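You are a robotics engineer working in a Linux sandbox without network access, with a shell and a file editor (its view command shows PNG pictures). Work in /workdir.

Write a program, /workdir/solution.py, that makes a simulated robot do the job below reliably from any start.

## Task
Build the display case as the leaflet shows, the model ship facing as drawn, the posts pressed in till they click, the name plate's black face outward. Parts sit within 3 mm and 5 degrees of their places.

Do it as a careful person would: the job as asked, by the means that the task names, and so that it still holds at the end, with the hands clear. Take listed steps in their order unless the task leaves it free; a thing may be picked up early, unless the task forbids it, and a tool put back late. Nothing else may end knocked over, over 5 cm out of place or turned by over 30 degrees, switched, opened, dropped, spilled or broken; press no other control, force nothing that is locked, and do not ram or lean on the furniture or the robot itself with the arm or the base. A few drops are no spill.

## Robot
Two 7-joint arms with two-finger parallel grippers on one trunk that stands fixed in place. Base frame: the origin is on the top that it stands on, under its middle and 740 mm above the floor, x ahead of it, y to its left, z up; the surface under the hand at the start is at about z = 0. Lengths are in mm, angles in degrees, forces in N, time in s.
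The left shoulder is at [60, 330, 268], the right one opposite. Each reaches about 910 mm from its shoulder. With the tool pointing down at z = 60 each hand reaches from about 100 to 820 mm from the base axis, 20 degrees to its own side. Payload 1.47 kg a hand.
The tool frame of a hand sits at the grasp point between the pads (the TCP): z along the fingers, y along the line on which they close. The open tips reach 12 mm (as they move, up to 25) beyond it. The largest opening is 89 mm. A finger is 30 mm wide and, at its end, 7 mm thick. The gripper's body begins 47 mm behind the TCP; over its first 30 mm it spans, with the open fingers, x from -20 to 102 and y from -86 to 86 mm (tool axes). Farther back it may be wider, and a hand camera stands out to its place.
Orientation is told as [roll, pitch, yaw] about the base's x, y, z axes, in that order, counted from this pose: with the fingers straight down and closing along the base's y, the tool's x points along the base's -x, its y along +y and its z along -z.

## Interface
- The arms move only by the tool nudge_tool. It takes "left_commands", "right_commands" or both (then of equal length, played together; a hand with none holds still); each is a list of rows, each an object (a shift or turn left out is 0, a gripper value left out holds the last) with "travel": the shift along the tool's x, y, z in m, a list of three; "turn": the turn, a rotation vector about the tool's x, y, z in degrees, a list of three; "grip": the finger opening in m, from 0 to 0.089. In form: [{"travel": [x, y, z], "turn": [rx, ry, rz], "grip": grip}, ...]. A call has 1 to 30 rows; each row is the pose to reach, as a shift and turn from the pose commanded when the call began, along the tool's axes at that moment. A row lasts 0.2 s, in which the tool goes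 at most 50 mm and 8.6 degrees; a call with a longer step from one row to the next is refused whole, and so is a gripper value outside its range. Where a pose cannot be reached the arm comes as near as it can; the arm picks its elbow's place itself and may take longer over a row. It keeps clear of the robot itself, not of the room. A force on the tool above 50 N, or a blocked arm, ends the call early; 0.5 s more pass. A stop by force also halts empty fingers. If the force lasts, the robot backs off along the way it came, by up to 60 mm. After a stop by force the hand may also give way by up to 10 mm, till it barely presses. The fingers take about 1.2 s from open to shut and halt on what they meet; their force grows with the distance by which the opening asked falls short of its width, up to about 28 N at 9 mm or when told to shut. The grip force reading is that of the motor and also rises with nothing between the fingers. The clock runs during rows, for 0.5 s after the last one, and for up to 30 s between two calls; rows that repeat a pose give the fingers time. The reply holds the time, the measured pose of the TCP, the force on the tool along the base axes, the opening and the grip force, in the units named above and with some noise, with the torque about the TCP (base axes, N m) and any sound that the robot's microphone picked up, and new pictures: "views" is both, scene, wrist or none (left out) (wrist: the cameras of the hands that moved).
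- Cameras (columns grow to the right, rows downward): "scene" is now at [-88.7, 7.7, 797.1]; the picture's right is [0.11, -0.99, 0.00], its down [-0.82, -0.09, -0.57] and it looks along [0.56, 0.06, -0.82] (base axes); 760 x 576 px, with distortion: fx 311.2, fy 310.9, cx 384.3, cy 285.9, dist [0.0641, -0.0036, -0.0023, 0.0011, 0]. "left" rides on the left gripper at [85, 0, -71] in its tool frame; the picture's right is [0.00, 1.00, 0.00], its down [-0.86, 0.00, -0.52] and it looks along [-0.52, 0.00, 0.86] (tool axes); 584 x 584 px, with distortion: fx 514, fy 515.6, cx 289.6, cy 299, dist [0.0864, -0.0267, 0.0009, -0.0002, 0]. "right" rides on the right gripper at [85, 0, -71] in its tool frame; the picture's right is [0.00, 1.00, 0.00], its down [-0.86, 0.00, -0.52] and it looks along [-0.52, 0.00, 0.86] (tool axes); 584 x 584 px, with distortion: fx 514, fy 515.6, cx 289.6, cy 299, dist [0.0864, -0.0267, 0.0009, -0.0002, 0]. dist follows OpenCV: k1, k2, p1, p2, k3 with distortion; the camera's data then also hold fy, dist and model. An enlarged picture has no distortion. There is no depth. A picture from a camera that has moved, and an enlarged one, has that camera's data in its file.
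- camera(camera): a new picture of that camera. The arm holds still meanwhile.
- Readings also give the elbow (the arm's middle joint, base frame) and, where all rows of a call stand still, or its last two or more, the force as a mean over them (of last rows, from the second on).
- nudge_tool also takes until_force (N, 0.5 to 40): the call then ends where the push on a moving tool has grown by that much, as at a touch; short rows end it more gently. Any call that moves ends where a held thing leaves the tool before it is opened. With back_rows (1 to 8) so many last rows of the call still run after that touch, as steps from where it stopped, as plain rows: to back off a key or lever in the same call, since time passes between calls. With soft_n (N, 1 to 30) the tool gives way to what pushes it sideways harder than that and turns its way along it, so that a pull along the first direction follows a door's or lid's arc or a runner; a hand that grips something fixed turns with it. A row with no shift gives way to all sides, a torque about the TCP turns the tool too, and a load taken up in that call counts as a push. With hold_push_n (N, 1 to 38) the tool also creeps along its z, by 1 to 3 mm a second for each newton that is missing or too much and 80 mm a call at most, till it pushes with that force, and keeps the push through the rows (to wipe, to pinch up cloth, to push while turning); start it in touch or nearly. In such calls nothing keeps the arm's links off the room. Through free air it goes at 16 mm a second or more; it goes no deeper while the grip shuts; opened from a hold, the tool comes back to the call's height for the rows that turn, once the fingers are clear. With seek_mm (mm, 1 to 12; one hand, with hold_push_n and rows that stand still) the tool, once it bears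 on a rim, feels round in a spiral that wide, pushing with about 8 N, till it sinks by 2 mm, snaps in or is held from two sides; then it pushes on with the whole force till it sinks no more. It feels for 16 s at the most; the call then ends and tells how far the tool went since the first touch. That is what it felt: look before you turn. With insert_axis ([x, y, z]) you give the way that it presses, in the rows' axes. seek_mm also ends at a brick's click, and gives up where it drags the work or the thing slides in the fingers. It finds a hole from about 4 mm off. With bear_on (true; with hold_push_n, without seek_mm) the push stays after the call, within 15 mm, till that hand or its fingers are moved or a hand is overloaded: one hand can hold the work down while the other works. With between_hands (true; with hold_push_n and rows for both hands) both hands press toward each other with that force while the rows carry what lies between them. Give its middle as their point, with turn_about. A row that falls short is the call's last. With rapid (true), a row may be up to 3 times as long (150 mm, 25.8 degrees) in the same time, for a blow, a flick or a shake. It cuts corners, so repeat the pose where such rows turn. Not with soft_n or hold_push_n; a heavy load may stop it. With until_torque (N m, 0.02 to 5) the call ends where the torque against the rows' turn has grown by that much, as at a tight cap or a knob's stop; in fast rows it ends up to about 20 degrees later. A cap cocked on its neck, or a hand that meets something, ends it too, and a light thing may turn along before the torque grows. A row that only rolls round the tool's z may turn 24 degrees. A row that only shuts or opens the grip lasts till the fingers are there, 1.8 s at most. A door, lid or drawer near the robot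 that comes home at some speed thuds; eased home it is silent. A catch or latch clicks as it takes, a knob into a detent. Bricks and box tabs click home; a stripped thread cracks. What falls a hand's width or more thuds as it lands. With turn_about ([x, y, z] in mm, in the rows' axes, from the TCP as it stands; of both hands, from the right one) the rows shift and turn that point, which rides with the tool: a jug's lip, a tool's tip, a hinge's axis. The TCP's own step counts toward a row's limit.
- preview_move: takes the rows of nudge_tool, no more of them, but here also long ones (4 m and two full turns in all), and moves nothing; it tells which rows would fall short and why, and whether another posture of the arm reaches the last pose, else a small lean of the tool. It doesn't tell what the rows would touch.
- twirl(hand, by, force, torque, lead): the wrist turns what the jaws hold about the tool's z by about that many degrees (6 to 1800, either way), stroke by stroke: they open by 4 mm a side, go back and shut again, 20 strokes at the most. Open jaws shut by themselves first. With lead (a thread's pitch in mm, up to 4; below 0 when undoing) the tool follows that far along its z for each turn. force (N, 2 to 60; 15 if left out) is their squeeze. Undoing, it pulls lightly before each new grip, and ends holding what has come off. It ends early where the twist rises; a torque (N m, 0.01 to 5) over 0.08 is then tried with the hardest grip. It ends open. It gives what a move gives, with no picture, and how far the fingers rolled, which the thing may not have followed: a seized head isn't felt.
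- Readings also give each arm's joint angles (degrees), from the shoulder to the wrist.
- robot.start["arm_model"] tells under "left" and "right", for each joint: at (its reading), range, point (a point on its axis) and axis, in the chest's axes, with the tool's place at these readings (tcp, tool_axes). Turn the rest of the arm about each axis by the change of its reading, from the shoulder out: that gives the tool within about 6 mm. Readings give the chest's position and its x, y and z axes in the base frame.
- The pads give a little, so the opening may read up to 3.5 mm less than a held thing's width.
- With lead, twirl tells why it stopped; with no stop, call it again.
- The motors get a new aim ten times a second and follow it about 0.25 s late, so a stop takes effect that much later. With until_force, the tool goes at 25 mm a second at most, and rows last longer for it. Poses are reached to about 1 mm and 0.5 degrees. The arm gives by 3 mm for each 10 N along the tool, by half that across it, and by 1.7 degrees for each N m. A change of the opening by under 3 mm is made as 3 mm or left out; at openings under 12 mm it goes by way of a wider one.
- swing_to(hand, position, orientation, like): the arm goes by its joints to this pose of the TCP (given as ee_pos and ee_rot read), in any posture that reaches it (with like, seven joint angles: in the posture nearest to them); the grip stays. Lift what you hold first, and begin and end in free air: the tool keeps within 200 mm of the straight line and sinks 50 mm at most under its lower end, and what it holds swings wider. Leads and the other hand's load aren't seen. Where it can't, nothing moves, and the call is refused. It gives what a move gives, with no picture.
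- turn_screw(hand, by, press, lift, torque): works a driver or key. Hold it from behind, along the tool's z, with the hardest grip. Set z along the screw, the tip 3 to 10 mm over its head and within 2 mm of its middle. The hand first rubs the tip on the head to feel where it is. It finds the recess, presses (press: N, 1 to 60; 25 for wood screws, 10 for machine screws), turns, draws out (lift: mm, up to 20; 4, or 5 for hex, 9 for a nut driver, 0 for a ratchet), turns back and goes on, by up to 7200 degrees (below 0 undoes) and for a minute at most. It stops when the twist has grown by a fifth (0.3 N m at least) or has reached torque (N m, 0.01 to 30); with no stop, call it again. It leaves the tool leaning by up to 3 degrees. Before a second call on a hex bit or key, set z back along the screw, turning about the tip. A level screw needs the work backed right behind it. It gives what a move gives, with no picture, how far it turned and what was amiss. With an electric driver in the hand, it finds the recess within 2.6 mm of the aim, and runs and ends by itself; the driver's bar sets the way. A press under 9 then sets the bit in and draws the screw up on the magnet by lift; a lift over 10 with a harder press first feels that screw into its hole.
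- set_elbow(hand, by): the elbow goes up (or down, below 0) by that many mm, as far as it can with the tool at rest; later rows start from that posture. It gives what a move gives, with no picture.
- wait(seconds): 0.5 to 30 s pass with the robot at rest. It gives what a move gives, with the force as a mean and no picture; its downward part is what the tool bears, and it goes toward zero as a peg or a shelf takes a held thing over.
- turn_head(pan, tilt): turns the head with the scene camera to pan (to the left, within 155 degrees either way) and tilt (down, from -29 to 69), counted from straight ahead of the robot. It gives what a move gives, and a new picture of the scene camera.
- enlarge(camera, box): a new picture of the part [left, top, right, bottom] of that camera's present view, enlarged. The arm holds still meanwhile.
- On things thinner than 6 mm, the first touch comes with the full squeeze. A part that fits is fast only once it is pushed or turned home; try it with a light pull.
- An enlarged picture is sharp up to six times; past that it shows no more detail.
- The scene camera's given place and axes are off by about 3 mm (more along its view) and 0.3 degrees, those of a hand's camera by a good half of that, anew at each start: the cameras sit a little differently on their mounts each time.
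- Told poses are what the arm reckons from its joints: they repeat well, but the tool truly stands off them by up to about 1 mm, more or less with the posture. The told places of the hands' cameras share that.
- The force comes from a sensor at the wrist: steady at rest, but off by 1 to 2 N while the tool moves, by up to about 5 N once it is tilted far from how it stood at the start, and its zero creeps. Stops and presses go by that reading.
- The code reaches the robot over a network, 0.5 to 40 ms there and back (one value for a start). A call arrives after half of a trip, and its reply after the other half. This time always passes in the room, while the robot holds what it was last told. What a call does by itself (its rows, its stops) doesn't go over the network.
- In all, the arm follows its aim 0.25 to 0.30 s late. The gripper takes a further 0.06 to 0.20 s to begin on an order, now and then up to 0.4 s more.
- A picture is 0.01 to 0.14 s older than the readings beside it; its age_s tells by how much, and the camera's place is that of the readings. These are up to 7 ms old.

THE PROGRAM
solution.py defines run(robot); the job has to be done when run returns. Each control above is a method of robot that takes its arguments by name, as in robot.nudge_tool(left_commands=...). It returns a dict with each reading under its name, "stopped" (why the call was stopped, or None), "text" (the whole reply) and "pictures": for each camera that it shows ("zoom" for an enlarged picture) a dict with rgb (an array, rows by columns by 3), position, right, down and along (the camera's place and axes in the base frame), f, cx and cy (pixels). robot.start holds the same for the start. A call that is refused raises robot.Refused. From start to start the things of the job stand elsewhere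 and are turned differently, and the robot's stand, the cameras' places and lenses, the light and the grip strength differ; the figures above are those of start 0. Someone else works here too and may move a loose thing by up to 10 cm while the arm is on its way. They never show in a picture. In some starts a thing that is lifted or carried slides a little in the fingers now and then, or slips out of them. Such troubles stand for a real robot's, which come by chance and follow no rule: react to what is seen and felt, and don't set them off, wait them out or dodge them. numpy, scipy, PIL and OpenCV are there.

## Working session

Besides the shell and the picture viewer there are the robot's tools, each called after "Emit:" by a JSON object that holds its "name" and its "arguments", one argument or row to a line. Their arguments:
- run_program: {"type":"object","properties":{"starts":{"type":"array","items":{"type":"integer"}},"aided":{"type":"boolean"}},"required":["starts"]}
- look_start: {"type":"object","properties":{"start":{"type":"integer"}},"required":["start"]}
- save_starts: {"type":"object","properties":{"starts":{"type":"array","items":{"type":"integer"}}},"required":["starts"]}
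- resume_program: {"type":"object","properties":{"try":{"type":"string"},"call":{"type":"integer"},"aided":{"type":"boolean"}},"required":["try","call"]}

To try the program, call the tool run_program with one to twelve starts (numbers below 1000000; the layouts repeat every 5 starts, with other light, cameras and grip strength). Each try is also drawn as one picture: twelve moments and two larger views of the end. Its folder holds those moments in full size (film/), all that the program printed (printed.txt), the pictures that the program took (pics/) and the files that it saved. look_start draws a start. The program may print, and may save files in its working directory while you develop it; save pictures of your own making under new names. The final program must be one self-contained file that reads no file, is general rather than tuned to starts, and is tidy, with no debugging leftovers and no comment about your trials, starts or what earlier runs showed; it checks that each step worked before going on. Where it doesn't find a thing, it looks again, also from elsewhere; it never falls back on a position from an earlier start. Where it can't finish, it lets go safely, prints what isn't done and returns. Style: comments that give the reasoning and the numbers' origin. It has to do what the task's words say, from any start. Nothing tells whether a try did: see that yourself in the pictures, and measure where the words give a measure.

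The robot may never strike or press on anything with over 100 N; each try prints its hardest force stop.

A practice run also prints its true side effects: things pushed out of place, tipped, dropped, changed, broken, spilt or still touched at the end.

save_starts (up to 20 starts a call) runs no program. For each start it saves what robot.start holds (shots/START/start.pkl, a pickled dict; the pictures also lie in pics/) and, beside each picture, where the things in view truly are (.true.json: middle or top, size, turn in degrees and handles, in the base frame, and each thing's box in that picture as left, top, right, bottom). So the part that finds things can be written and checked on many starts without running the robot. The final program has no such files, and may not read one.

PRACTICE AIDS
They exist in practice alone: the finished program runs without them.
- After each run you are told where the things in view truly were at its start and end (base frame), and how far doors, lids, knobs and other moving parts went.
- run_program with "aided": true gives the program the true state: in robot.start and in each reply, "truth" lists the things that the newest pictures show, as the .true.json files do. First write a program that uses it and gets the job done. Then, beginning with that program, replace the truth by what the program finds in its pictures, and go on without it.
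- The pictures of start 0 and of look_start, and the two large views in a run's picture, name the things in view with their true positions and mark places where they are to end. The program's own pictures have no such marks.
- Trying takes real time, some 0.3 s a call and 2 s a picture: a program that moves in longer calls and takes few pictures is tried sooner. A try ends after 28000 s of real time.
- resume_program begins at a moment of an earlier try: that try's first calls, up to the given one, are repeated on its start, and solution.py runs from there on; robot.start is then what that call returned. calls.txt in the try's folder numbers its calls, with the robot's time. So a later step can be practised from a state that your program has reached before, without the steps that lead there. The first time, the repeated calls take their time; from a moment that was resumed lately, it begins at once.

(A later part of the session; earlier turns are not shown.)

Emit:
{"name": "run_program", "arguments": {
  "starts": [1,2,4,5],
  "aided": true
}}

```text
start 1: the program ran to its end; ended at 963 s after 539 calls; force stops 0; side effects: none; picture: runs/022_start1/film.png
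truly, at the start (base frame, mm): plinth middle [480.0, 190.0, 11.0], turned 42.0 degrees; star backdrop middle [194.0, 50.0, 53.0], turned 56.0 degrees; wide pane middle [230.0, 26.0, 53.0], turned 56.0 degrees; narrow pane middle [265.0, 2.0, 53.0], turned 56.0 degrees; narrow pane middle [301.0, -22.0, 53.0], turned 56.0 degrees; name plate middle [337.0, -46.0, 20.0], turned 56.0 degrees; model ship middle [699.0, 301.0, 35.0], turned 48.0 degrees; case lid middle [619.0, 373.0, 20.0], turned 48.0 degrees; corner post middle [499.0, 384.0, 60.0], turned 48.0 degrees; corner post middle [531.0, 420.0, 60.0], turned 48.0 degrees; corner post middle [564.0, 456.0, 60.0], turned 48.0 degrees; corner post middle [596.0, 491.0, 60.0], turned 48.0 degrees; display case leaflet middle [322.0, 489.0, 133.0], turned 55.0 degrees; pane tray middle [265.0, 2.0, 11.0], turned 56.0 degrees; post tray middle [631.0, 362.0, 10.0], turned 48.0 degrees
truly, at the end (base frame, mm): plinth middle [481.0, 189.0, 11.0], turned 42.0 degrees; star backdrop middle [448.0, 226.0, 67.0], turned -138.0 degrees; wide pane middle [189.0, 36.0, 23.0], turned 62.0 degrees; narrow pane middle [522.0, 236.0, 67.0], turned 132.0 degrees; narrow pane middle [430.0, 153.0, 67.0], turned -48.0 degrees; name plate middle [337.0, -47.0, 20.0], turned 56.0 degrees; model ship middle [477.0, 195.0, 46.0], turned 42.0 degrees; case lid middle [619.0, 373.0, 20.0], turned 48.0 degrees; corner post middle [402.0, 184.0, 62.0], turned 42.0 degrees; corner post middle [494.0, 267.0, 62.0], turned 42.0 degrees; corner post middle [458.0, 122.0, 62.0], turned 42.0 degrees; corner post middle [550.0, 205.0, 62.0], turned 42.0 degrees; display case leaflet middle [322.0, 489.0, 133.0], turned 55.0 degrees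; post tray middle [631.0, 362.0, 10.0], turned 48.0 degrees
star backdrop: dropped on purpose from 85
narrow pane: dropped on purpose from 104
narrow pane: the right hand fell short of [500. -40. 396.]
narrow pane: the narrow pane stops 91 mm over its seat
narrow pane: the narrow pane stops 91 mm over its seat
wide pane: dropped on purpose from 92
Stopped: row 1 steps farther than a row can; nothing moved
Not done: wide pane, lid, name plate

start 2: the program ran to its end; ended at 980 s after 461 calls; force stops 0; side effects: case side0 is still touched; picture: runs/022_start2/film.png
truly, at the start (base frame, mm): plinth middle [447.0, 121.0, 11.0], turned 74.0 degrees; star backdrop middle [350.0, -102.0, 53.0], turned 91.0 degrees; wide pane middle [393.0, -102.0, 53.0], turned 91.0 degrees; narrow pane middle [436.0, -101.0, 53.0], turned 91.0 degrees; narrow pane middle [479.0, -101.0, 53.0], turned 91.0 degrees; name plate middle [522.0, -100.0, 20.0], turned 91.0 degrees; model ship middle [526.0, 363.0, 35.0], turned 89.0 degrees; case lid middle [418.0, 363.0, 20.0], turned 89.0 degrees; corner post middle [322.0, 340.0, 60.0], turned 89.0 degrees; corner post middle [323.0, 388.0, 60.0], turned 89.0 degrees; corner post middle [323.0, 435.0, 60.0], turned 89.0 degrees; post tray middle [434.0, 362.0, 10.0], turned 89.0 degrees; pane tray middle [435.0, -101.0, 11.0], turned 91.0 degrees; display case leaflet middle [165.0, -9.0, 133.0], turned 90.0 degrees
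truly, at the end (base frame, mm): plinth middle [447.0, 121.0, 11.0], turned 74.0 degrees; star backdrop middle [399.0, 134.0, 67.0], turned 74.0 degrees; wide pane middle [390.0, -96.0, 53.0], turned 91.0 degrees; narrow pane middle [462.0, -421.0, 292.0], turned 180.0 degrees; narrow pane middle [478.0, -95.0, 53.0], turned 91.0 degrees; name plate middle [521.0, -95.0, 20.0], turned 91.0 degrees; model ship middle [440.0, 124.0, 46.0], turned 74.0 degrees; case lid middle [418.0, 363.0, 20.0], turned 89.0 degrees; corner post middle [383.0, 75.0, 62.0], turned 74.0 degrees; corner post middle [417.0, 194.0, 62.0], turned 74.0 degrees; corner post middle [463.0, 52.0, 62.0], turned 74.0 degrees; corner post middle [498.0, 171.0, 62.0], turned 74.0 degrees; post tray middle [434.0, 362.0, 10.0], turned 89.0 degrees
star backdrop: dropped on purpose from 53
narrow pane: dropped on purpose from 104
narrow pane: the right hand fell short of [509. -40. 392.]
narrow pane: the right hand fell short of [509. -45. 384.]
narrow pane: the right hand fell short of [510. -47. 385.]
narrow pane: the right hand fell short of [511. -49. 386.]
narrow pane: the right hand fell short of [512. -51. 387.]
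narrow pane: the right hand fell short of [513. -53. 389.]
narrow pane: the right hand fell short of [514. -55. 390.]
narrow pane: the right hand fell short of [515. -58. 392.]
narrow pane: the right hand fell short of [516. -60. 394.]
Stopped: the right hand fell short of [516. -60. 394.]
Not done: narrow pane, narrow pane, wide pane, lid, name plate

start 4: the program ran to its end; ended at 1084 s after 490 calls; force stops 0; side effects: case side0 is still touched; picture: runs/022_start4/film.png
truly, at the start (base frame, mm): plinth middle [395.0, -6.0, 11.0], turned 93.0 degrees; star backdrop middle [359.0, -216.0, 53.0], turned 86.0 degrees; wide pane middle [401.0, -219.0, 53.0], turned 86.0 degrees; narrow pane middle [444.0, -222.0, 53.0], turned 86.0 degrees; narrow pane middle [487.0, -225.0, 53.0], turned 86.0 degrees; name plate middle [530.0, -228.0, 20.0], turned 86.0 degrees; model ship middle [520.0, 249.0, 35.0], turned 85.0 degrees; case lid middle [412.0, 257.0, 20.0], turned 85.0 degrees; corner post middle [311.0, 193.0, 60.0], turned 85.0 degrees; corner post middle [315.0, 241.0, 60.0], turned 85.0 degrees; corner post middle [319.0, 289.0, 60.0], turned 85.0 degrees; corner post middle [322.0, 337.0, 60.0], turned 85.0 degrees; post tray middle [428.0, 256.0, 10.0], turned 85.0 degrees; pane tray middle [443.0, -222.0, 11.0], turned 86.0 degrees; display case leaflet middle [164.0, -40.0, 133.0], turned 90.0 degrees
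truly, at the end (base frame, mm): plinth middle [396.0, -6.0, 11.0], turned 93.0 degrees; star backdrop middle [392.0, -222.0, 49.0], turned 86.0 degrees; wide pane middle [405.0, -219.0, 53.0], turned 86.0 degrees; narrow pane middle [452.0, 420.0, 286.0], turned -180.0 degrees; narrow pane middle [488.0, -225.0, 53.0], turned 86.0 degrees; name plate middle [531.0, -228.0, 20.0], turned 86.0 degrees; model ship middle [389.0, -5.0, 46.0], turned 93.0 degrees; case lid middle [412.0, 257.0, 20.0], turned 85.0 degrees; corner post middle [350.0, -71.0, 62.0], turned -177.0 degrees; corner post middle [343.0, 53.0, 62.0], turned 3.0 degrees; corner post middle [434.0, -66.0, 62.0], turned 3.0 degrees; corner post middle [427.0, 58.0, 62.0], turned 93.0 degrees; post tray middle [428.0, 256.0, 10.0], turned 85.0 degrees; pane tray middle [445.0, -222.0, 11.0], turned 86.0 degrees
post: the left hand fell short of [350. -70. 143.]
star backdrop: dropped on purpose from 80
HOPELESS the star backdrop lies where the fingers cannot get hold of it
narrow pane: dropped on purpose from 110
narrow pane: the left hand fell short of [460.  -3. 300.]
narrow pane: the left hand fell short of [422.  -5. 227.]
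narrow pane: the left hand fell short of [422.  -5. 227.]
narrow pane: the left hand fell short of [422.  -5. 227.]
narrow pane: the left hand fell short of [422.  -5. 227.]
narrow pane: the left hand fell short of [422.  -5. 227.]
narrow pane: the left hand fell short of [422.  -5. 227.]
narrow pane: the left hand fell short of [422.  -5. 227.]
narrow pane: the left hand fell short of [422.  -5. 227.]
Stopped: the left hand fell short of [422.  -5. 227.]
Not done: star backdrop, narrow pane, narrow pane, wide pane, lid, name plate

start 5: the program ran to its end; ended at 1692 s after 788 calls; force stops 0; side effects: none; picture: runs/022_start5/film.png
truly, at the start (base frame, mm): plinth middle [438.0, 8.0, 11.0], turned 95.0 degrees; star backdrop middle [359.0, -219.0, 53.0], turned 93.0 degrees; wide pane middle [402.0, -216.0, 53.0], turned 93.0 degrees; narrow pane middle [445.0, -214.0, 53.0], turned 93.0 degrees; narrow pane middle [488.0, -212.0, 53.0], turned 93.0 degrees; name plate middle [531.0, -210.0, 20.0], turned 93.0 degrees; model ship middle [546.0, 260.0, 35.0], turned 87.0 degrees; case lid middle [438.0, 265.0, 20.0], turned 87.0 degrees; corner post middle [338.0, 199.0, 60.0], turned 87.0 degrees; corner post middle [340.0, 247.0, 60.0], turned 87.0 degrees; corner post middle [343.0, 295.0, 60.0], turned 87.0 degrees; corner post middle [346.0, 343.0, 60.0], turned 87.0 degrees; pane tray middle [444.0, -214.0, 11.0], turned 93.0 degrees; display case leaflet middle [188.0, 60.0, 133.0], turned 90.0 degrees; post tray middle [454.0, 264.0, 10.0], turned 87.0 degrees
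truly, at the end (base frame, mm): plinth middle [439.0, 8.0, 11.0], turned 95.0 degrees; star backdrop middle [294.0, -222.0, 7.0], turned 94.0 degrees; wide pane middle [474.0, 11.0, 67.0], turned -85.0 degrees; narrow pane middle [426.0, 70.0, 67.0], turned -175.0 degrees; narrow pane middle [437.0, -54.0, 67.0], turned 5.0 degrees; name plate middle [494.0, 13.0, 26.0], turned 94.0 degrees; model ship middle [432.0, 9.0, 46.0], turned 95.0 degrees; case lid middle [432.0, 8.0, 122.0], turned 95.0 degrees; corner post middle [395.0, -58.0, 62.0], turned 5.0 degrees; corner post middle [385.0, 66.0, 62.0], turned 95.0 degrees; corner post middle [479.0, -51.0, 62.0], turned 5.0 degrees; corner post middle [468.0, 73.0, 62.0], turned 95.0 degrees; post tray middle [454.0, 264.0, 10.0], turned 87.0 degrees; pane tray middle [452.0, -216.0, 11.0], turned 92.0 degrees
ship: the ship is not where it was
star backdrop: dropped on purpose from 46
HOPELESS the star backdrop lies where the fingers cannot get hold of it
narrow pane: dropped on purpose from 95
wide pane: dropped on purpose from 49
wide pane: stopped in row 6 (right hand): the held thing left the tool; the commanded pose is now the measured one
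name plate: dropped on purpose from 65
```

```bash
cd /workdir; cat > dev/rs <<'E'
#!/bin/bash
for r in "$@"; do echo == $r; /workdir/dev/lg /workdir/runs/$r '^# (find|take|pass|drag|hopel)|MISHAP|FOUND|PLAN|hunt|refit|#  TO|passed' 190; done
E
chmod +x dev/rs; dev/rs 022_start1; dev/lg runs/022_start1 . 330 | sed -n '/take_up narrow/,/MISHAP the right/p' | cut -c1-330;  tail -8 runs/022_start1/log.txt | cut -c1-400
```

```text
== 022_start1
#  MISHAP dropped on purpose from 85
# find star backdrop
#  hunt 0.87 mid [210.5,34.0,59.0] z [0.43,-0.26,0.87]; 0.86 mid [210.5,34.0,58.9] z [0.43,-0.26,0.87];
#  refit 3 1.0 [-8.2,-9.0,1.9,-12.4,10.9,3.7] 0.31
#  refit 6 2.5 [-0.1,0.0,-0.1,-0.0,0.1,0.0] 0.78
#  FOUND star backdrop  mid [210.4,34.0,58.9] z [0.43,-0.26,0.87] TRUE [211.0,35.0,60.0] tilt 30
#  PLAN right lean 42 w3  at [75.0,0.0,35.0] z [-0.5,0.0,-0.87] x [0.87,0.0,-0.5] area 61  True
# take_up star backdrop
# pass_on star backdrop
#  TO w3 final at [0.0,0.0,78.0] z [0.0,0.0,-1.0] x [-1.0,0.0,0.0] area 650
#  refit 3 1.5 [1.9,-0.2,0.3,-0.0,-0.4,0.1] 0.67
#  refit 3 6 [1.9,-0.3,0.3,-0.0,-0.4,0.0] 0.69
#  passed mid [500.0,-1.3,380.6] z [-0.17,0.27,0.95] TRUE [501.0,0.0,380.0] tilt 19
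#  MISHAP dropped on purpose from 104
# find narrow pane
#  hunt 0.75 mid [262.0,2.2,28.8] z [-0.72,0.49,0.5]; 0.59 mid [260.6,3.0,26.4] z [-0.75,0.5,0.43];
#  refit 3 1.0 [12.3,4.1,1.6,3.3,-16.8,13.4] 0.09
#  refit 6 2.5 [0.0,-0.0,-0.0,0.0,-0.0,0.0] 0.74
#  FOUND narrow pane  mid [262.0,2.2,28.8] z [-0.72,0.48,0.5] TRUE [262.0,3.0,29.0] tilt 60
#  PLAN right lean 30 w77  at [0.0,14.3,70.0] z [0.0,-1.0,0.0] x [0.0,-0.0,-1.0] area 78  True
# take_up narrow pane
# pass_on narrow pane
#  TO w3  at [-33.6,0.0,30.0] z [1.0,0.0,0.0] x [0.0,0.0,-1.0] area 650
#  refit 3 1.5 [0.6,0.4,0.9,-0.0,-0.1,-0.1] 0.78
#  refit 3 6 [0.6,0.4,0.9,-0.0,-0.1,-0.1] 0.79
#  passed mid [499.3,-0.7,380.0] z [-1.0,0.0,0.09] TRUE [499.0,0.0,380.0] tilt 85
# pass_on narrow pane
#  TO w3  at [33.6,0.0,15.0] z [-1.0,0.0,-0.0] x [-0.0,0.0,1.0] area 650
#  refit 3 1.5 [-0.4,0.4,0.1,0.3,0.2,0.0] 0.70
#  refit 3 6 [-0.4,0.4,0.1,0.3,0.2,0.0] 0.70
#  passed mid [498.9,-0.6,379.6] z [-0.09,-0.01,-1.0] TRUE [499.0,-1.0,380.0] tilt 175
# pass_on narrow pane
#  TO w3 final at [0.0,0.0,78.0] z [0.0,0.0,-1.0] x [-1.0,0.0,0.0] area 650
#  MISHAP the right hand fell short of [500. -40. 396.]
# pass_on narrow pane
#  TO w3 final at [0.0,0.0,78.0] z [0.0,0.0,-1.0] x [-1.0,0.0,0.0] area 650
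#  refit 2 1.5 [0.6,0.2,0.0,0.1,-0.7,0.2] 0.66
#  refit 2 6 [0.7,0.3,0.1,0.1,-0.7,0.2] 0.64
#  passed mid [499.6,-0.2,379.7] z [-0.13,0.71,0.69] TRUE [500.0,0.0,379.0] tilt 46
#  MISHAP the narrow pane stops 91 mm over its seat
#  MISHAP the narrow pane stops 91 mm over its seat
#  MISHAP dropped on purpose from 92
# find wide pane
#  hunt 0.74 mid [188.5,35.1,21.8] z [0.88,-0.47,-0.0]; 0.74 mid [188.5,35.1,21.8] z [-0.88,0.47,0.0];
#  refit 3 1.0 [-2.7,-4.0,1.0,-8.2,-0.3,-6.0] 0.09
#  refit 6 2.5 [0.1,0.3,0.1,0.2,-0.0,-0.1] 0.70
#  FOUND wide pane  mid [188.7,35.2,21.9] z [0.88,-0.47,0.0] TRUE [189.0,36.0,23.0] tilt 90
#  PLAN right lean 50 w3  at [45.0,0.0,-15.1] z [-0.0,0.0,1.0] x [1.0,0.0,0.0] area 260 scoop True
# take_up wide pane
#  MISHAP row 1 steps farther than a row can; nothing moved
# take_up narrow pane
374 swing l {'hand': 'left'} | p=[449.3,420.1,330.2] r=[-0.1,0.1,-180.0] F=[0.4,0.0,0.0] M=[0.01,0.05,-0.01] w=88.8 gf=0.2  
375 r  n=1 [0.0,0.0,0.0] g=0.089 | p=[488.2,-90.1,444.2] r=[-10.4,-14.6,92.8] F=[0.2,0.0,-0.2] M=[0.03,-0.01,0.02] w=88.8 gf=0.1  
376 r  n=6 [0.0,0.0,0.0] | p=[488.0,-90.3,444.3] r=[0.0,0.1,92.6] F=[-0.1,-0.1,-0.7] M=[0.04,-0.03,0.02] w=88.8 gf=0.0  
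377 swing r {'hand': 'right'} | p=[274.0,-6.0,299.7] r=[0.0,-29.7,145.9] F=[0.3,0.0,-0.3] M=[0.05,0.03,0.04] w=88.8 gf=0.0  
378 r {'until_force': 6} n=20 [96.9,-0.1,168.0] | p=[275.2,-6.4,106.1] r=[0.0,-30.0,146.0] F=[0.3,0.3,-0.1] M=[0.0,0.02,0.05] w=88.8 gf=0.1  
379 r {'until_force': 6} n=12 [-0.1,0.2,55.4] | p=[251.5,9.3,58.4] r=[0.0,-30.0,146.0] F=[0.5,0.2,-0.1] M=[0.02,0.05,0.06] w=88.8 gf=0.0  
380 r {'until_force': 4} n=8 [0.4,0.0,10.8] | p=[247.4,11.8,48.7] r=[0.0,-30.0,146.0] F=[0.5,0.2,-0.1] M=[0.0,0.04,0.05] w=88.8 gf=0.0  
381 r  n=1 [0.0,0.0,0.0] g=0.0 | p=[247.7,11.8,49.0] r=[0.0,-29.9,146.0] F=[0.5,0.1,0.1] M=[0.03,0.05,0.05] w=76.9 gf=24.8  
382 r  n=7 [-15.0,0.0,-26.0] | p=[247.6,11.7,79.0] r=[0.0,-30.0,146.0] F=[0.6,0.0,-0.7] M=[0.06,0.09,0.05] w=76.9 gf=24.8  
383 r  n=12 [-110.4,0.0,-191.7] | p=[247.8,11.3,300.0] r=[0.0,-29.9,146.0] F=[0.6,0.5,-0.5] M=[-0.01,0.08,0.08] w=76.9 gf=25.0  
# pass_on narrow pane
#  TO w3  at [-33.6,0.0,30.0] z [1.0,0.0,0.0] x [0.0,0.0,-1.0] area 650
384 swing r {'hand': 'right'} | p=[475.9,-6.3,388.5] r=[-44.9,-5.0,179.8] F=[0.1,0.4,-0.6] M=[0.02,0.0,0.04] w=76.9 gf=25.0  
385 l  n=1 [0.0,0.0,0.0] g=0.089 | p=[450.1,419.3,330.2] r=[-0.2,0.1,-180.0] F=[0.1,0.1,0.2] M=[-0.02,0.01,-0.02] w=88.8 gf=0.0  
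386 l  n=1 [0.0,0.0,0.0] | p=[450.0,419.3,330.2] r=[-0.2,0.1,-180.0] F=[0.1,0.0,0.1] M=[-0.02,0.02,-0.02] w=88.8 gf=0.1  
387 swing l {'hand': 'left'} | p=[521.5,80.7,458.6] r=[7.0,44.6,95.2] F=[-0.3,0.5,-0.4] M=[-0.09,-0.02,0.01] w=88.8 gf=0.1  
388 wait l {'seconds': 0.8} | p=[521.5,80.5,458.6] r=[7.0,44.6,95.1] F=[-0.2,0.7,-0.2] M=[-0.09,-0.01,0.01] w=88.8 gf=0.1  
389 camera {'camera': 'left'} 
390 swing l {'hand': 'left'} | p=[522.1,80.8,458.3] r=[44.8,-5.2,-179.9] F=[-0.1,0.5,0.0] M=[-0.04,-0.01,-0.01] w=88.8 gf=0.0  
391 wait l {'seconds': 0.8} | p=[522.1,80.8,458.2] r=[44.8,-5.1,180.0] F=[0.0,0.7,-0.2] M=[-0.09,0.01,-0.02] w=88.8 gf=0.1  
392 camera {'camera': 'left'} 
393 swing l {'hand': 'left'} | p=[521.9,81.1,458.5] r=[-7.0,-44.7,-85.1] F=[-0.1,0.4,-0.1] M=[-0.05,-0.01,-0.02] w=88.8 gf=0.0  
394 wait l {'seconds': 0.8} | p=[521.9,81.3,458.5] r=[-6.9,-44.8,-85.2] F=[-0.3,0.6,-0.3] M=[-0.09,-0.03,0.02] w=88.8 gf=0.0  
395 camera {'camera': 'left'} 
#  refit 3 1.5 [0.6,0.4,0.9,-0.0,-0.1,-0.1] 0.78
#  refit 3 6 [0.6,0.4,0.9,-0.0,-0.1,-0.1] 0.79
396 l  n=1 [0.0,0.0,0.0] g=0.017 | p=[521.9,81.3,458.4] r=[-6.9,-44.8,-85.2] F=[-0.3,0.6,-0.2] M=[-0.08,-0.04,0.02] w=16.8 gf=0.1  
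397 swing l {'hand': 'left'} | p=[521.9,80.3,458.8] r=[45.2,-5.0,179.8] F=[-0.2,0.6,-0.3] M=[-0.08,-0.01,0.01] w=16.8 gf=0.1  
398 l {'until_force': 6} n=17 [-0.2,0.3,80.6] | p=[515.8,23.3,401.4] r=[44.7,-5.2,179.8] F=[-0.3,0.6,-0.1] M=[-0.07,-0.03,0.01] w=16.8 gf=0.0  
399 l  n=1 [0.0,0.0,0.0] g=0.0 | p=[516.1,22.9,402.4] r=[44.8,-5.2,179.7] F=[-0.2,0.7,-0.2] M=[-0.15,-0.04,-0.07] w=3.3 gf=21.8  
400 r  n=1 [0.0,0.0,0.0] g=0.089 | p=[475.5,-6.3,388.4] r=[-45.0,-5.1,179.9] F=[0.4,0.2,-0.2] M=[0.02,0.03,0.08] w=88.4 gf=0.1  
401 r  n=8 [0.0,-0.0,-60.0] | p=[479.1,-48.8,431.1] r=[-45.0,-5.1,179.8] F=[0.5,0.3,-0.1] M=[0.01,0.03,0.08] w=88.4 gf=0.0  
402 swing r {'hand': 'right'} | p=[450.8,-419.8,330.1] r=[-0.1,0.1,179.8] F=[0.2,0.1,-0.2] M=[0.01,0.01,0.03] w=88.4 gf=0.1  
#  passed mid [499.3,-0.7,380.0] z [-1.0,0.0,0.09] TRUE [499.0,0.0,380.0] tilt 85
# pass_on narrow pane
#  TO w3  at [33.6,0.0,15.0] z [-1.0,0.0,-0.0] x [-0.0,0.0,1.0] area 650
403 swing l {'hand': 'left'} | p=[500.3,32.8,394.2] r=[90.3,84.8,-179.9] F=[-0.2,0.5,-0.4] M=[-0.05,-0.01,0.03] w=2.6 gf=21.7  
404 r  n=1 [0.0,0.0,0.0] g=0.089 | p=[449.9,-420.0,329.7] r=[-0.2,0.1,179.8] F=[0.0,0.2,-0.3] M=[-0.01,-0.02,0.02] w=88.4 gf=0.0  
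405 r  n=1 [0.0,0.0,0.0] | p=[449.9,-420.0,329.8] r=[-0.2,0.1,179.8] F=[0.3,0.1,-0.3] M=[0.02,0.02,0.03] w=88.4 gf=0.0  
406 swing r {'hand': 'right'} | p=[502.9,-113.9,410.0] r=[-89.9,-4.8,-179.9] F=[0.5,0.3,0.0] M=[0.03,-0.02,0.11] w=88.4 gf=0.0  
407 wait r {'seconds': 0.8} | p=[502.8,-114.1,410.0] r=[-89.9,-4.8,-180.0] F=[0.6,0.5,0.2] M=[-0.01,-0.02,0.11] w=88.4 gf=0.0  
408 camera {'camera': 'right'} 
409 swing r {'hand': 'right'} | p=[502.7,-113.8,410.1] r=[89.7,-84.8,0.4] F=[1.1,0.2,0.1] M=[0.01,-0.02,0.19] w=88.4 gf=0.1  
410 wait r {'seconds': 0.8} | p=[502.6,-113.6,410.2] r=[89.6,-85.0,0.5] F=[1.0,0.3,0.3] M=[-0.01,-0.02,0.19] w=88.4 gf=0.0  
411 camera {'camera': 'right'} 
412 swing r {'hand': 'right'} | p=[502.8,-113.6,410.3] r=[89.9,4.9,0.0] F=[0.8,0.3,0.2] M=[0.0,-0.02,0.14] w=88.4 gf=0.0  
413 wait r {'seconds': 0.8} | p=[502.7,-113.4,410.3] r=[89.9,4.9,0.0] F=[0.9,0.3,0.1] M=[0.01,-0.02,0.16] w=88.4 gf=0.0  
414 camera {'camera': 'right'} 
#  refit 3 1.5 [-0.4,0.4,0.1,0.3,0.2,0.0] 0.70
#  refit 3 6 [-0.4,0.4,0.1,0.3,0.2,0.0] 0.70
415 r  n=1 [0.0,0.0,0.0] g=0.017 | p=[502.8,-113.1,410.0] r=[89.9,4.9,0.0] F=[1.0,0.4,0.3] M=[-0.01,-0.02,0.16] w=17.2 gf=0.1  
416 swing r {'hand': 'right'} | p=[500.7,-113.6,410.3] r=[85.3,-85.2,4.5] F=[0.7,0.4,0.1] M=[0.01,-0.02,0.14] w=17.2 gf=0.0  
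417 r {'until_force': 6} n=16 [-0.0,-0.2,79.6] | p=[501.3,-34.1,409.9] r=[85.3,-85.1,4.6] F=[0.7,0.8,0.2] M=[0.0,-0.02,0.14] w=17.2 gf=0.0  
418 r  n=1 [0.0,0.0,0.0] g=0.0 | p=[501.4,-33.9,409.8] r=[85.3,-85.1,4.5] F=[1.5,0.5,0.1] M=[0.02,0.02,0.13] w=2.6 gf=21.4  
419 l  n=1 [0.0,0.0,0.0] g=0.0173 | p=[500.5,33.1,394.3] r=[90.1,84.9,179.9] F=[-0.6,0.7,-0.4] M=[-0.06,-0.01,0.06] w=16.8 gf=0.1  
420 l  n=7 [0.0,0.0,-60.0] | p=[500.8,93.2,394.7] r=[89.8,84.9,179.6] F=[-0.6,0.5,-0.4] M=[-0.03,-0.01,0.05] w=16.8 gf=0.0  
421 swing l {'hand': 'left'} | p=[449.9,420.0,330.0] r=[0.0,0.0,-180.0] F=[0.0,0.0,0.3] M=[0.02,-0.02,-0.02] w=16.8 gf=0.0  
#  passed mid [498.9,-0.6,379.6] z [-0.09,-0.01,-1.0] TRUE [499.0,-1.0,380.0] tilt 175
# pass_on narrow pane
#  TO w3 final at [0.0,0.0,78.0] z [0.0,0.0,-1.0] x [-1.0,0.0,0.0] area 650
423 r  n=20 [13.8,-0.3,-5.3] | p=[500.4,-36.7,401.9] r=[13.7,-48.5,130.7] F=[0.9,0.2,0.1] M=[0.03,0.08,0.11] w=2.6 gf=21.9  ['right hand out of reach,approached as far as the arm can: row 11 (row 11: the arm is stretched; short by 0.0 mm and 6.0 degrees)']
424 r  n=11 [5.7,1.2,2.6] | p=[500.5,-37.9,402.5] r=[13.6,-48.5,130.7] F=[0.8,-0.1,-0.4] M=[0.06,0.09,0.06] w=2.6 gf=21.8  ['right hand out of reach,approached as far as the arm can: row 2 (row 2: the arm is stretched; short by 1.0 mm and 7.0 degrees)']
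#  MISHAP the right hand fell short of [500. -40. 396.]
534 t=957.3 nudge r {'until_force': 4} n=30 [0.6, -166.5, 198.4] g=None | p=[124.6, 120.0, 293.8] r=[50.2, -0.1, -118.0] F=[-0.4, 0.4, 0.0] M=[-0.01, -0.07, 0.02] w=26.7 gf=0.0 q=[82, 18, 23, 91, -42, 108, 45]  ['right hand out of reach, approached as far as the arm can: row 1 (row 1: the arm would meet the other arm; short by 9.0 mm and 0.0 degrees)']
#  MISHAP row 1 steps farther than a row can; nothing moved
# give_up
536 t=958.8 nudge l  n=1 [0.0, 0.0, 0.0] g=None | p=[449.7, 420.3, 330.4] r=[0.0, -0.1, -179.8] F=[-0.3, 0.0, 0.5] M=[-0.02, -0.05, -0.02] w=88.8 gf=0.1 q=[19, -17, -27, 115, -8, 80, -5]  
537 t=959.5 swing l {'hand': 'left'} | p=[449.7, 420.2, 330.4] r=[0.0, -0.1, -179.8] F=[-0.3, -0.1, 0.6] M=[0.0, -0.05, -0.03] w=88.8 gf=0.0 q=[19, -17, -27, 115, -8, 80, -5]  
538 t=960.3 nudge r  n=1 [-0.0, 4.8, -4.0] g=None | p=[124.5, 120.0, 300.3] r=[50.1, -0.1, -118.0] F=[-0.3, 0.1, -0.1] M=[0.01, -0.07, 0.04] w=26.7 gf=0.0 q=[82, 18, 23, 91, -42, 109, 45]  
539 t=963.0 swing r {'hand': 'right'} | p=[450.9, -419.3, 330.9] r=[0.1, 0.1, -179.9] F=[0.2, 0.6, -0.2] M=[-0.05, 0.0, 0.03] w=26.7 gf=0.0 q=[18, -17, -26, 115, -8, 79, -5]  
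#  cpu 237
```

```bash
cd /workdir; ls dev; wc -l dev/p*.py; cat dev/mk; cat dev/p2_arm.py
```

```text
F0.pk
base.py
h.py
lg
log.py
mk
mont.py
p1_geom.py
p2_arm.py
p3_see.py
p4_parts.py
p5_job.py
p6_rescue.py
rs
sm
t.py
tail.py
vis0.py
x1.py
x2.py
x3.py
x4.py
  132 dev/p1_geom.py
  231 dev/p2_arm.py
  374 dev/p3_see.py
  240 dev/p4_parts.py
  427 dev/p5_job.py
  360 dev/p6_rescue.py
 1764 total
#!/bin/bash
# dev/mk [final]
cd /workdir/dev
if [ "$1" = final ]; then cat p0_doc.py p1_geom.py p2_arm.py p3_see.py p4_parts.py p5_job.py p6_rescue.py > ../solution.py
else cat p1_geom.py p2_arm.py p3_see.py p4_parts.py p5_job.py p6_rescue.py log.py tail.py > ../solution.py; fi
cd ..; python3 -c "import solution"; python3 -m pyflakes solution.py 2>/dev/null; rm -rf __pycache__
# ---------------------------------------------------------------- one arm

TOUCHED = "on the row's line"        # the reply's words for a call that until_force has ended
MOUNT = pose((85, 0, -70.7), turned((0, -31.13, 0)) @ turned((0, 0, 90)))     # a hand's camera, nominally


def fingertip(width):
    """How far the tips reach beyond the TCP at this opening: they swing forward as they close."""
    return np.interp(width, (25, 40, 62, 70, 89), (25.1, 24.3, 20.7, 18.7, 12.6))


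def hand_boxes(width, opening):
    """Boxes round all that a hand takes up while it closes from opening to width, as the cameras show it."""
    tip, stroke = fingertip(width), (opening - width) / 2
    fingers = [boxed(half_x, (thick + stroke) / 2, -75, tip - back, y=side * (width + thick + stroke) / 2)
               for side in (-1, 1) for half_x, thick, back in ((15, 7, 0), (10, 13, 5), (12, 28, 33), (12, 42, 52))]
    links = boxed(10, width / 2, -47, tip - 33)
    body = [boxed(20, 58, -80, -47), boxed(32, 58, -130, -80), boxed(10, 20, -112, -80, x=-38), boxed(45, 45, -280, -130)]
    camera = [boxed(17, 21, -100, -62, x=86), boxed(25, 5, -115, -85, x=52)]
    return [*fingers, links, *body, *camera]


class Arm:
    def __init__(self, robot, side):
        self.robot, self.side = robot, side
        self.sign = 1 if side == "left" else -1
        model = robot.start["arm_model"][side]
        chest = pose(robot.start["chest position"], np.array(robot.start["chest axes"]).T)
        self.zero = np.array(model["at"])
        self.range = np.array(model["range"])
        self.points = apply(chest, model["point"])
        self.axes = np.array(model["axis"]) @ chest[:3, :3].T
        tool = Rotation.from_matrix(np.array(model["tool_axes"]).T).as_matrix()
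        self.tool0 = chest @ pose(model["tcp"], tool)
        self.shoulder = self.points[0]
        self.mount = MOUNT
        self.calibrated = False
        self.clicks = 0
        self.pinch = 0.0        # the opening when the fingers last closed on a part
        self.read(robot.start)
        self.forget_aim()

    def read(self, reply):
        s = self.side
        axes = Rotation.from_euler("xyz", reply[s + "_ee_rot"], degrees=True).as_matrix()
        self.T = pose(reply[s + "_ee_pos"], axes @ TOOL_DOWN)
        self.force = np.array(reply[s + "_contact_force"])
        self.torque = np.array(reply[s + "_torque"])
        self.width = reply[s + "_grip_width"]
        self.joints = np.array(reply[s + "_joint angles"])
        self.clicks += bool(re.search(r"heard:.*(snap|click)", reply.get("text", "")))

    @property
    def z(self):
        return self.T[2, 3]

    # -- kinematics

    def forward(self, joints):
        """The tool's pose and its Jacobian (mm and degrees per degree) at these joint angles."""
        M, points, axes = np.eye(4), [], []
        for point, axis, by in zip(self.points, self.axes, joints - self.zero):
            points.append(apply(M, point))
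            axes.append(M[:3, :3] @ axis)
            R = turned(axis * by)
            M = M @ pose(point - R @ point, R)
        T, axes = M @ self.tool0, np.array(axes)
        return T, np.hstack([np.radians(np.cross(axes, T[:3, 3] - points)), axes]).T

    def posture(self, T):
        """Joint angles for T with the elbow on top, or None out of reach.

        A high elbow keeps the links over everything on the table and away from the walls. The
        shoulder's housing juts out inward at 270 mm, the height of the leaflet's top corners;
        with joint 1 at 18 degrees or more it is turned away from them."""
        bearing = self.bearing(T)
        inward = -self.sign * bearing
        first = max(inward, min(18.0, inward + 30))
        roll = wrap(yaw_of(T) - bearing)
        q = np.array([first, 0, inward - first, 110, 0, 70, self.sign * roll])
        for _ in range(40):
            now, J = self.forward(q)
            miss = np.r_[T[:3, 3] - now[:3, 3], turn_of(T[:3, :3] @ now[:3, :3].T)]
            if np.abs(miss).max() < 0.2:
                q[6] = wrap(q[6])
                return q
            J = J[:, 1:]
            step = np.linalg.solve(J.T @ J + 0.01 * np.eye(6), J.T @ miss)
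            q[1:] += step * min(1.0, 25 / np.abs(step).max())
        return None

    def ease(self, T):
        """Degrees that the tightest joint has to spare at T; below 0 where T is out of reach."""
        q = self.posture(T)
        if q is None:
            return -1.0
        spare = np.minimum(q - self.range[:, 0], self.range[:, 1] - q)
        spare[3] = min(spare[3], q[3] - 28)     # the arm is stretched out at 23 degrees
        if q[0] > 30:                           # reaching across, a low upper arm nears the leaflet's corner
            spare[1] = min(spare[1], 58 - q[1])
        return spare.min()

    def bearing(self, T):
        """The direction from the shoulder to T, seen from above."""
        out = T[:3, 3] - self.shoulder
        return np.degrees(np.arctan2(out[1], out[0]))

    # -- motion

    def rows(self, poses, grip=None, **options):
        """Play these poses of the tool (base frame) as the rows of one call; tells why it stopped."""
        steps = [inv(self.aim) @ T for T in poses]
        rows = [{"travel": (S[:3, 3] / 1000).tolist(), "turn": turn_of(S).tolist()} for S in steps]
        if grip is not None:
            for row in rows:
                row["grip"] = grip / 1000
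        reply = self.robot.nudge_tool(**{self.side + "_commands": rows}, **options)
        self.read(reply)
        self.follow_aim(poses[-1], reply["stopped"], "hold_push_n" in options)
        return reply["stopped"]

    def forget_aim(self):
        self.aim, self.doubt = self.T, np.diag([1.0] * 3 + [0.2] * 3) ** 2

    def follow_aim(self, asked, stopped, pushed):
        """Keep track of the commanded pose, from which rows count but which no reading tells.

        The tool stands up to 0.5 mm and 0.25 degrees off it, and 0.25 degrees make 1.3 mm on a
        way of 300 mm. So a Kalman filter averages the readings after moves through free air."""
        way = asked[:3, 3] - self.aim[:3, 3]
        length = np.linalg.norm(way)
        far, angle = gap(self.T, asked)
        touched = stopped and TOUCHED in stopped and length > 0
        if not touched and not pushed and (stopped or far > 8 or angle > 3):
            return self.forget_aim()
        lever = np.eye(6)
        lever[:3, 3:] = np.radians(np.cross(np.eye(3), way)).T
        self.doubt = lever @ self.doubt @ lever.T + np.diag([0.03] * 3 + [0.004] * 3) ** 2
        self.aim = asked
        miss = np.r_[self.T[:3, 3] - asked[:3, 3], turn_of(self.T[:3, :3] @ asked[:3, :3].T)]
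        if pushed:
            self.aim = shifted(asked, miss[:3])
            self.doubt[:3, :3] += np.eye(3) * 3.0 ** 2
        elif touched:
            self.aim = shifted(asked, way * (way @ miss[:3]) / length ** 2)
            self.doubt[:3, :3] += np.outer(way, way) / length ** 2
        elif length > 3 and np.linalg.norm(self.force) < 2.0:
            gain = self.doubt @ np.linalg.inv(self.doubt + np.diag([0.35] * 3 + [0.35] * 3) ** 2)
            fix = gain @ miss
            self.aim = pose(asked[:3, 3] + fix[:3], turned(fix[3:]) @ asked[:3, :3])
            self.doubt = self.doubt - gain @ self.doubt

    def along_line(self, T, shares):
        D = inv(self.aim) @ T
        return [self.aim @ pose(D[:3, 3] * s, turned(turn_of(D) * s)) for s in shares]

    def rows_needed(self, T, step):
        far, angle = gap(self.aim, T)
        return int(np.ceil(max(far / step, angle / 8, 1e-6)))       # a row may turn 8.6 degrees

    def line(self, T, step=40.0):
        """One straight move that starts and ends gently, so that a held part is not flung.

        A push leaves the commanded pose up to 10 mm deeper than the tool, so the move after it
        ends short and takes a second go."""
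        for _ in range(2):
            n = self.rows_needed(T, step)
            speeds = np.r_[0.35, 0.7, np.ones(n - 1), 0.6, 0.25] if n > 1 else np.ones(1)
            stopped = self.rows(self.along_line(T, np.cumsum(speeds) / speeds.sum()))
            if stopped:
                raise Mishap(stopped)
            if gap(self.T, T)[0] < 4:
                return
        raise Mishap(f"the {self.side} hand fell short of {np.round(T[:3, 3])}")

    def touch(self, T, force, step=5.0):
        """Go slowly toward T till the tool meets that force (N); tells whether it did."""
        n = min(self.rows_needed(T, step), 30)
        stopped = self.rows(self.along_line(T, np.arange(1, n + 1) / n), until_force=force)
        if stopped and TOUCHED not in stopped:
            raise Mishap(stopped)
        return bool(stopped)

    def press(self, force):
        self.rows([self.aim] * 4, hold_push_n=force)

    def grip(self, width):
        self.rows([self.aim], width)

    def go(self, T, step=40.0):
        """A straight move of any length; the wrist turns the way that joint 7 has room for."""
        start, q = self.aim, self.posture(T)
        if q is None:
            raise Mishap(f"the {self.side} hand cannot reach {np.round(T[:3, 3])}")
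        if max(gap(start, T)) < 0.1:
            return
        about = self.sign * (q[6] - self.joints[6]) + wrap(self.bearing(T) - self.bearing(start))
        spin = about + wrap(yaw_of(T) - yaw_of(start) - about)
        lean = turn_of(start[:3, :3].T @ turned((0, 0, -spin)) @ T[:3, :3])
        way = T[:3, 3] - start[:3, 3]
        legs = int(np.ceil(max(np.linalg.norm(way) / step / 22, abs(spin) / 150, 1e-6)))    # 30 rows a call
        for s in np.arange(1, legs + 1) / legs:
            axes = turned((0, 0, spin * s)) @ start[:3, :3] @ turned(lean * s)
            self.line(pose(start[:3, 3] + way * s, axes), step)

    def swing(self, T):
        """Take the empty hand to T by the joints, which also sets a drifted elbow right again."""
        q = self.posture(T)
        if q is None:
            return self.go(T)
        angles = Rotation.from_matrix(T[:3, :3] @ TOOL_DOWN).as_euler("xyz", degrees=True)
        try:
            self.read(self.robot.swing_to(hand=self.side, position=T[:3, 3].tolist(),
                                          orientation=angles.tolist(), like=q.tolist()))
        except self.robot.Refused:
            return self.go(T)
        self.forget_aim()

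    def look(self):
        """A picture of the hand's camera, once the arm has settled.

        The camera's told place lies up to 1 mm beside where the TCP's reading puts it. Moves go by
        the latter, so the place is taken from it; the camera's axes are the finer ones."""
        self.read(self.robot.wait(seconds=0.8))
        view = View(self.robot.camera(camera=self.side)["pictures"][self.side])
        self.T = pose(self.T[:3, 3], view.T[:3, :3] @ MOUNT[:3, :3].T)
        view.T, view.doubt = self.T @ self.mount, 0.0 if self.calibrated else 3.0
        view.blockers = fingers(self.T, self.width)
        return view
```

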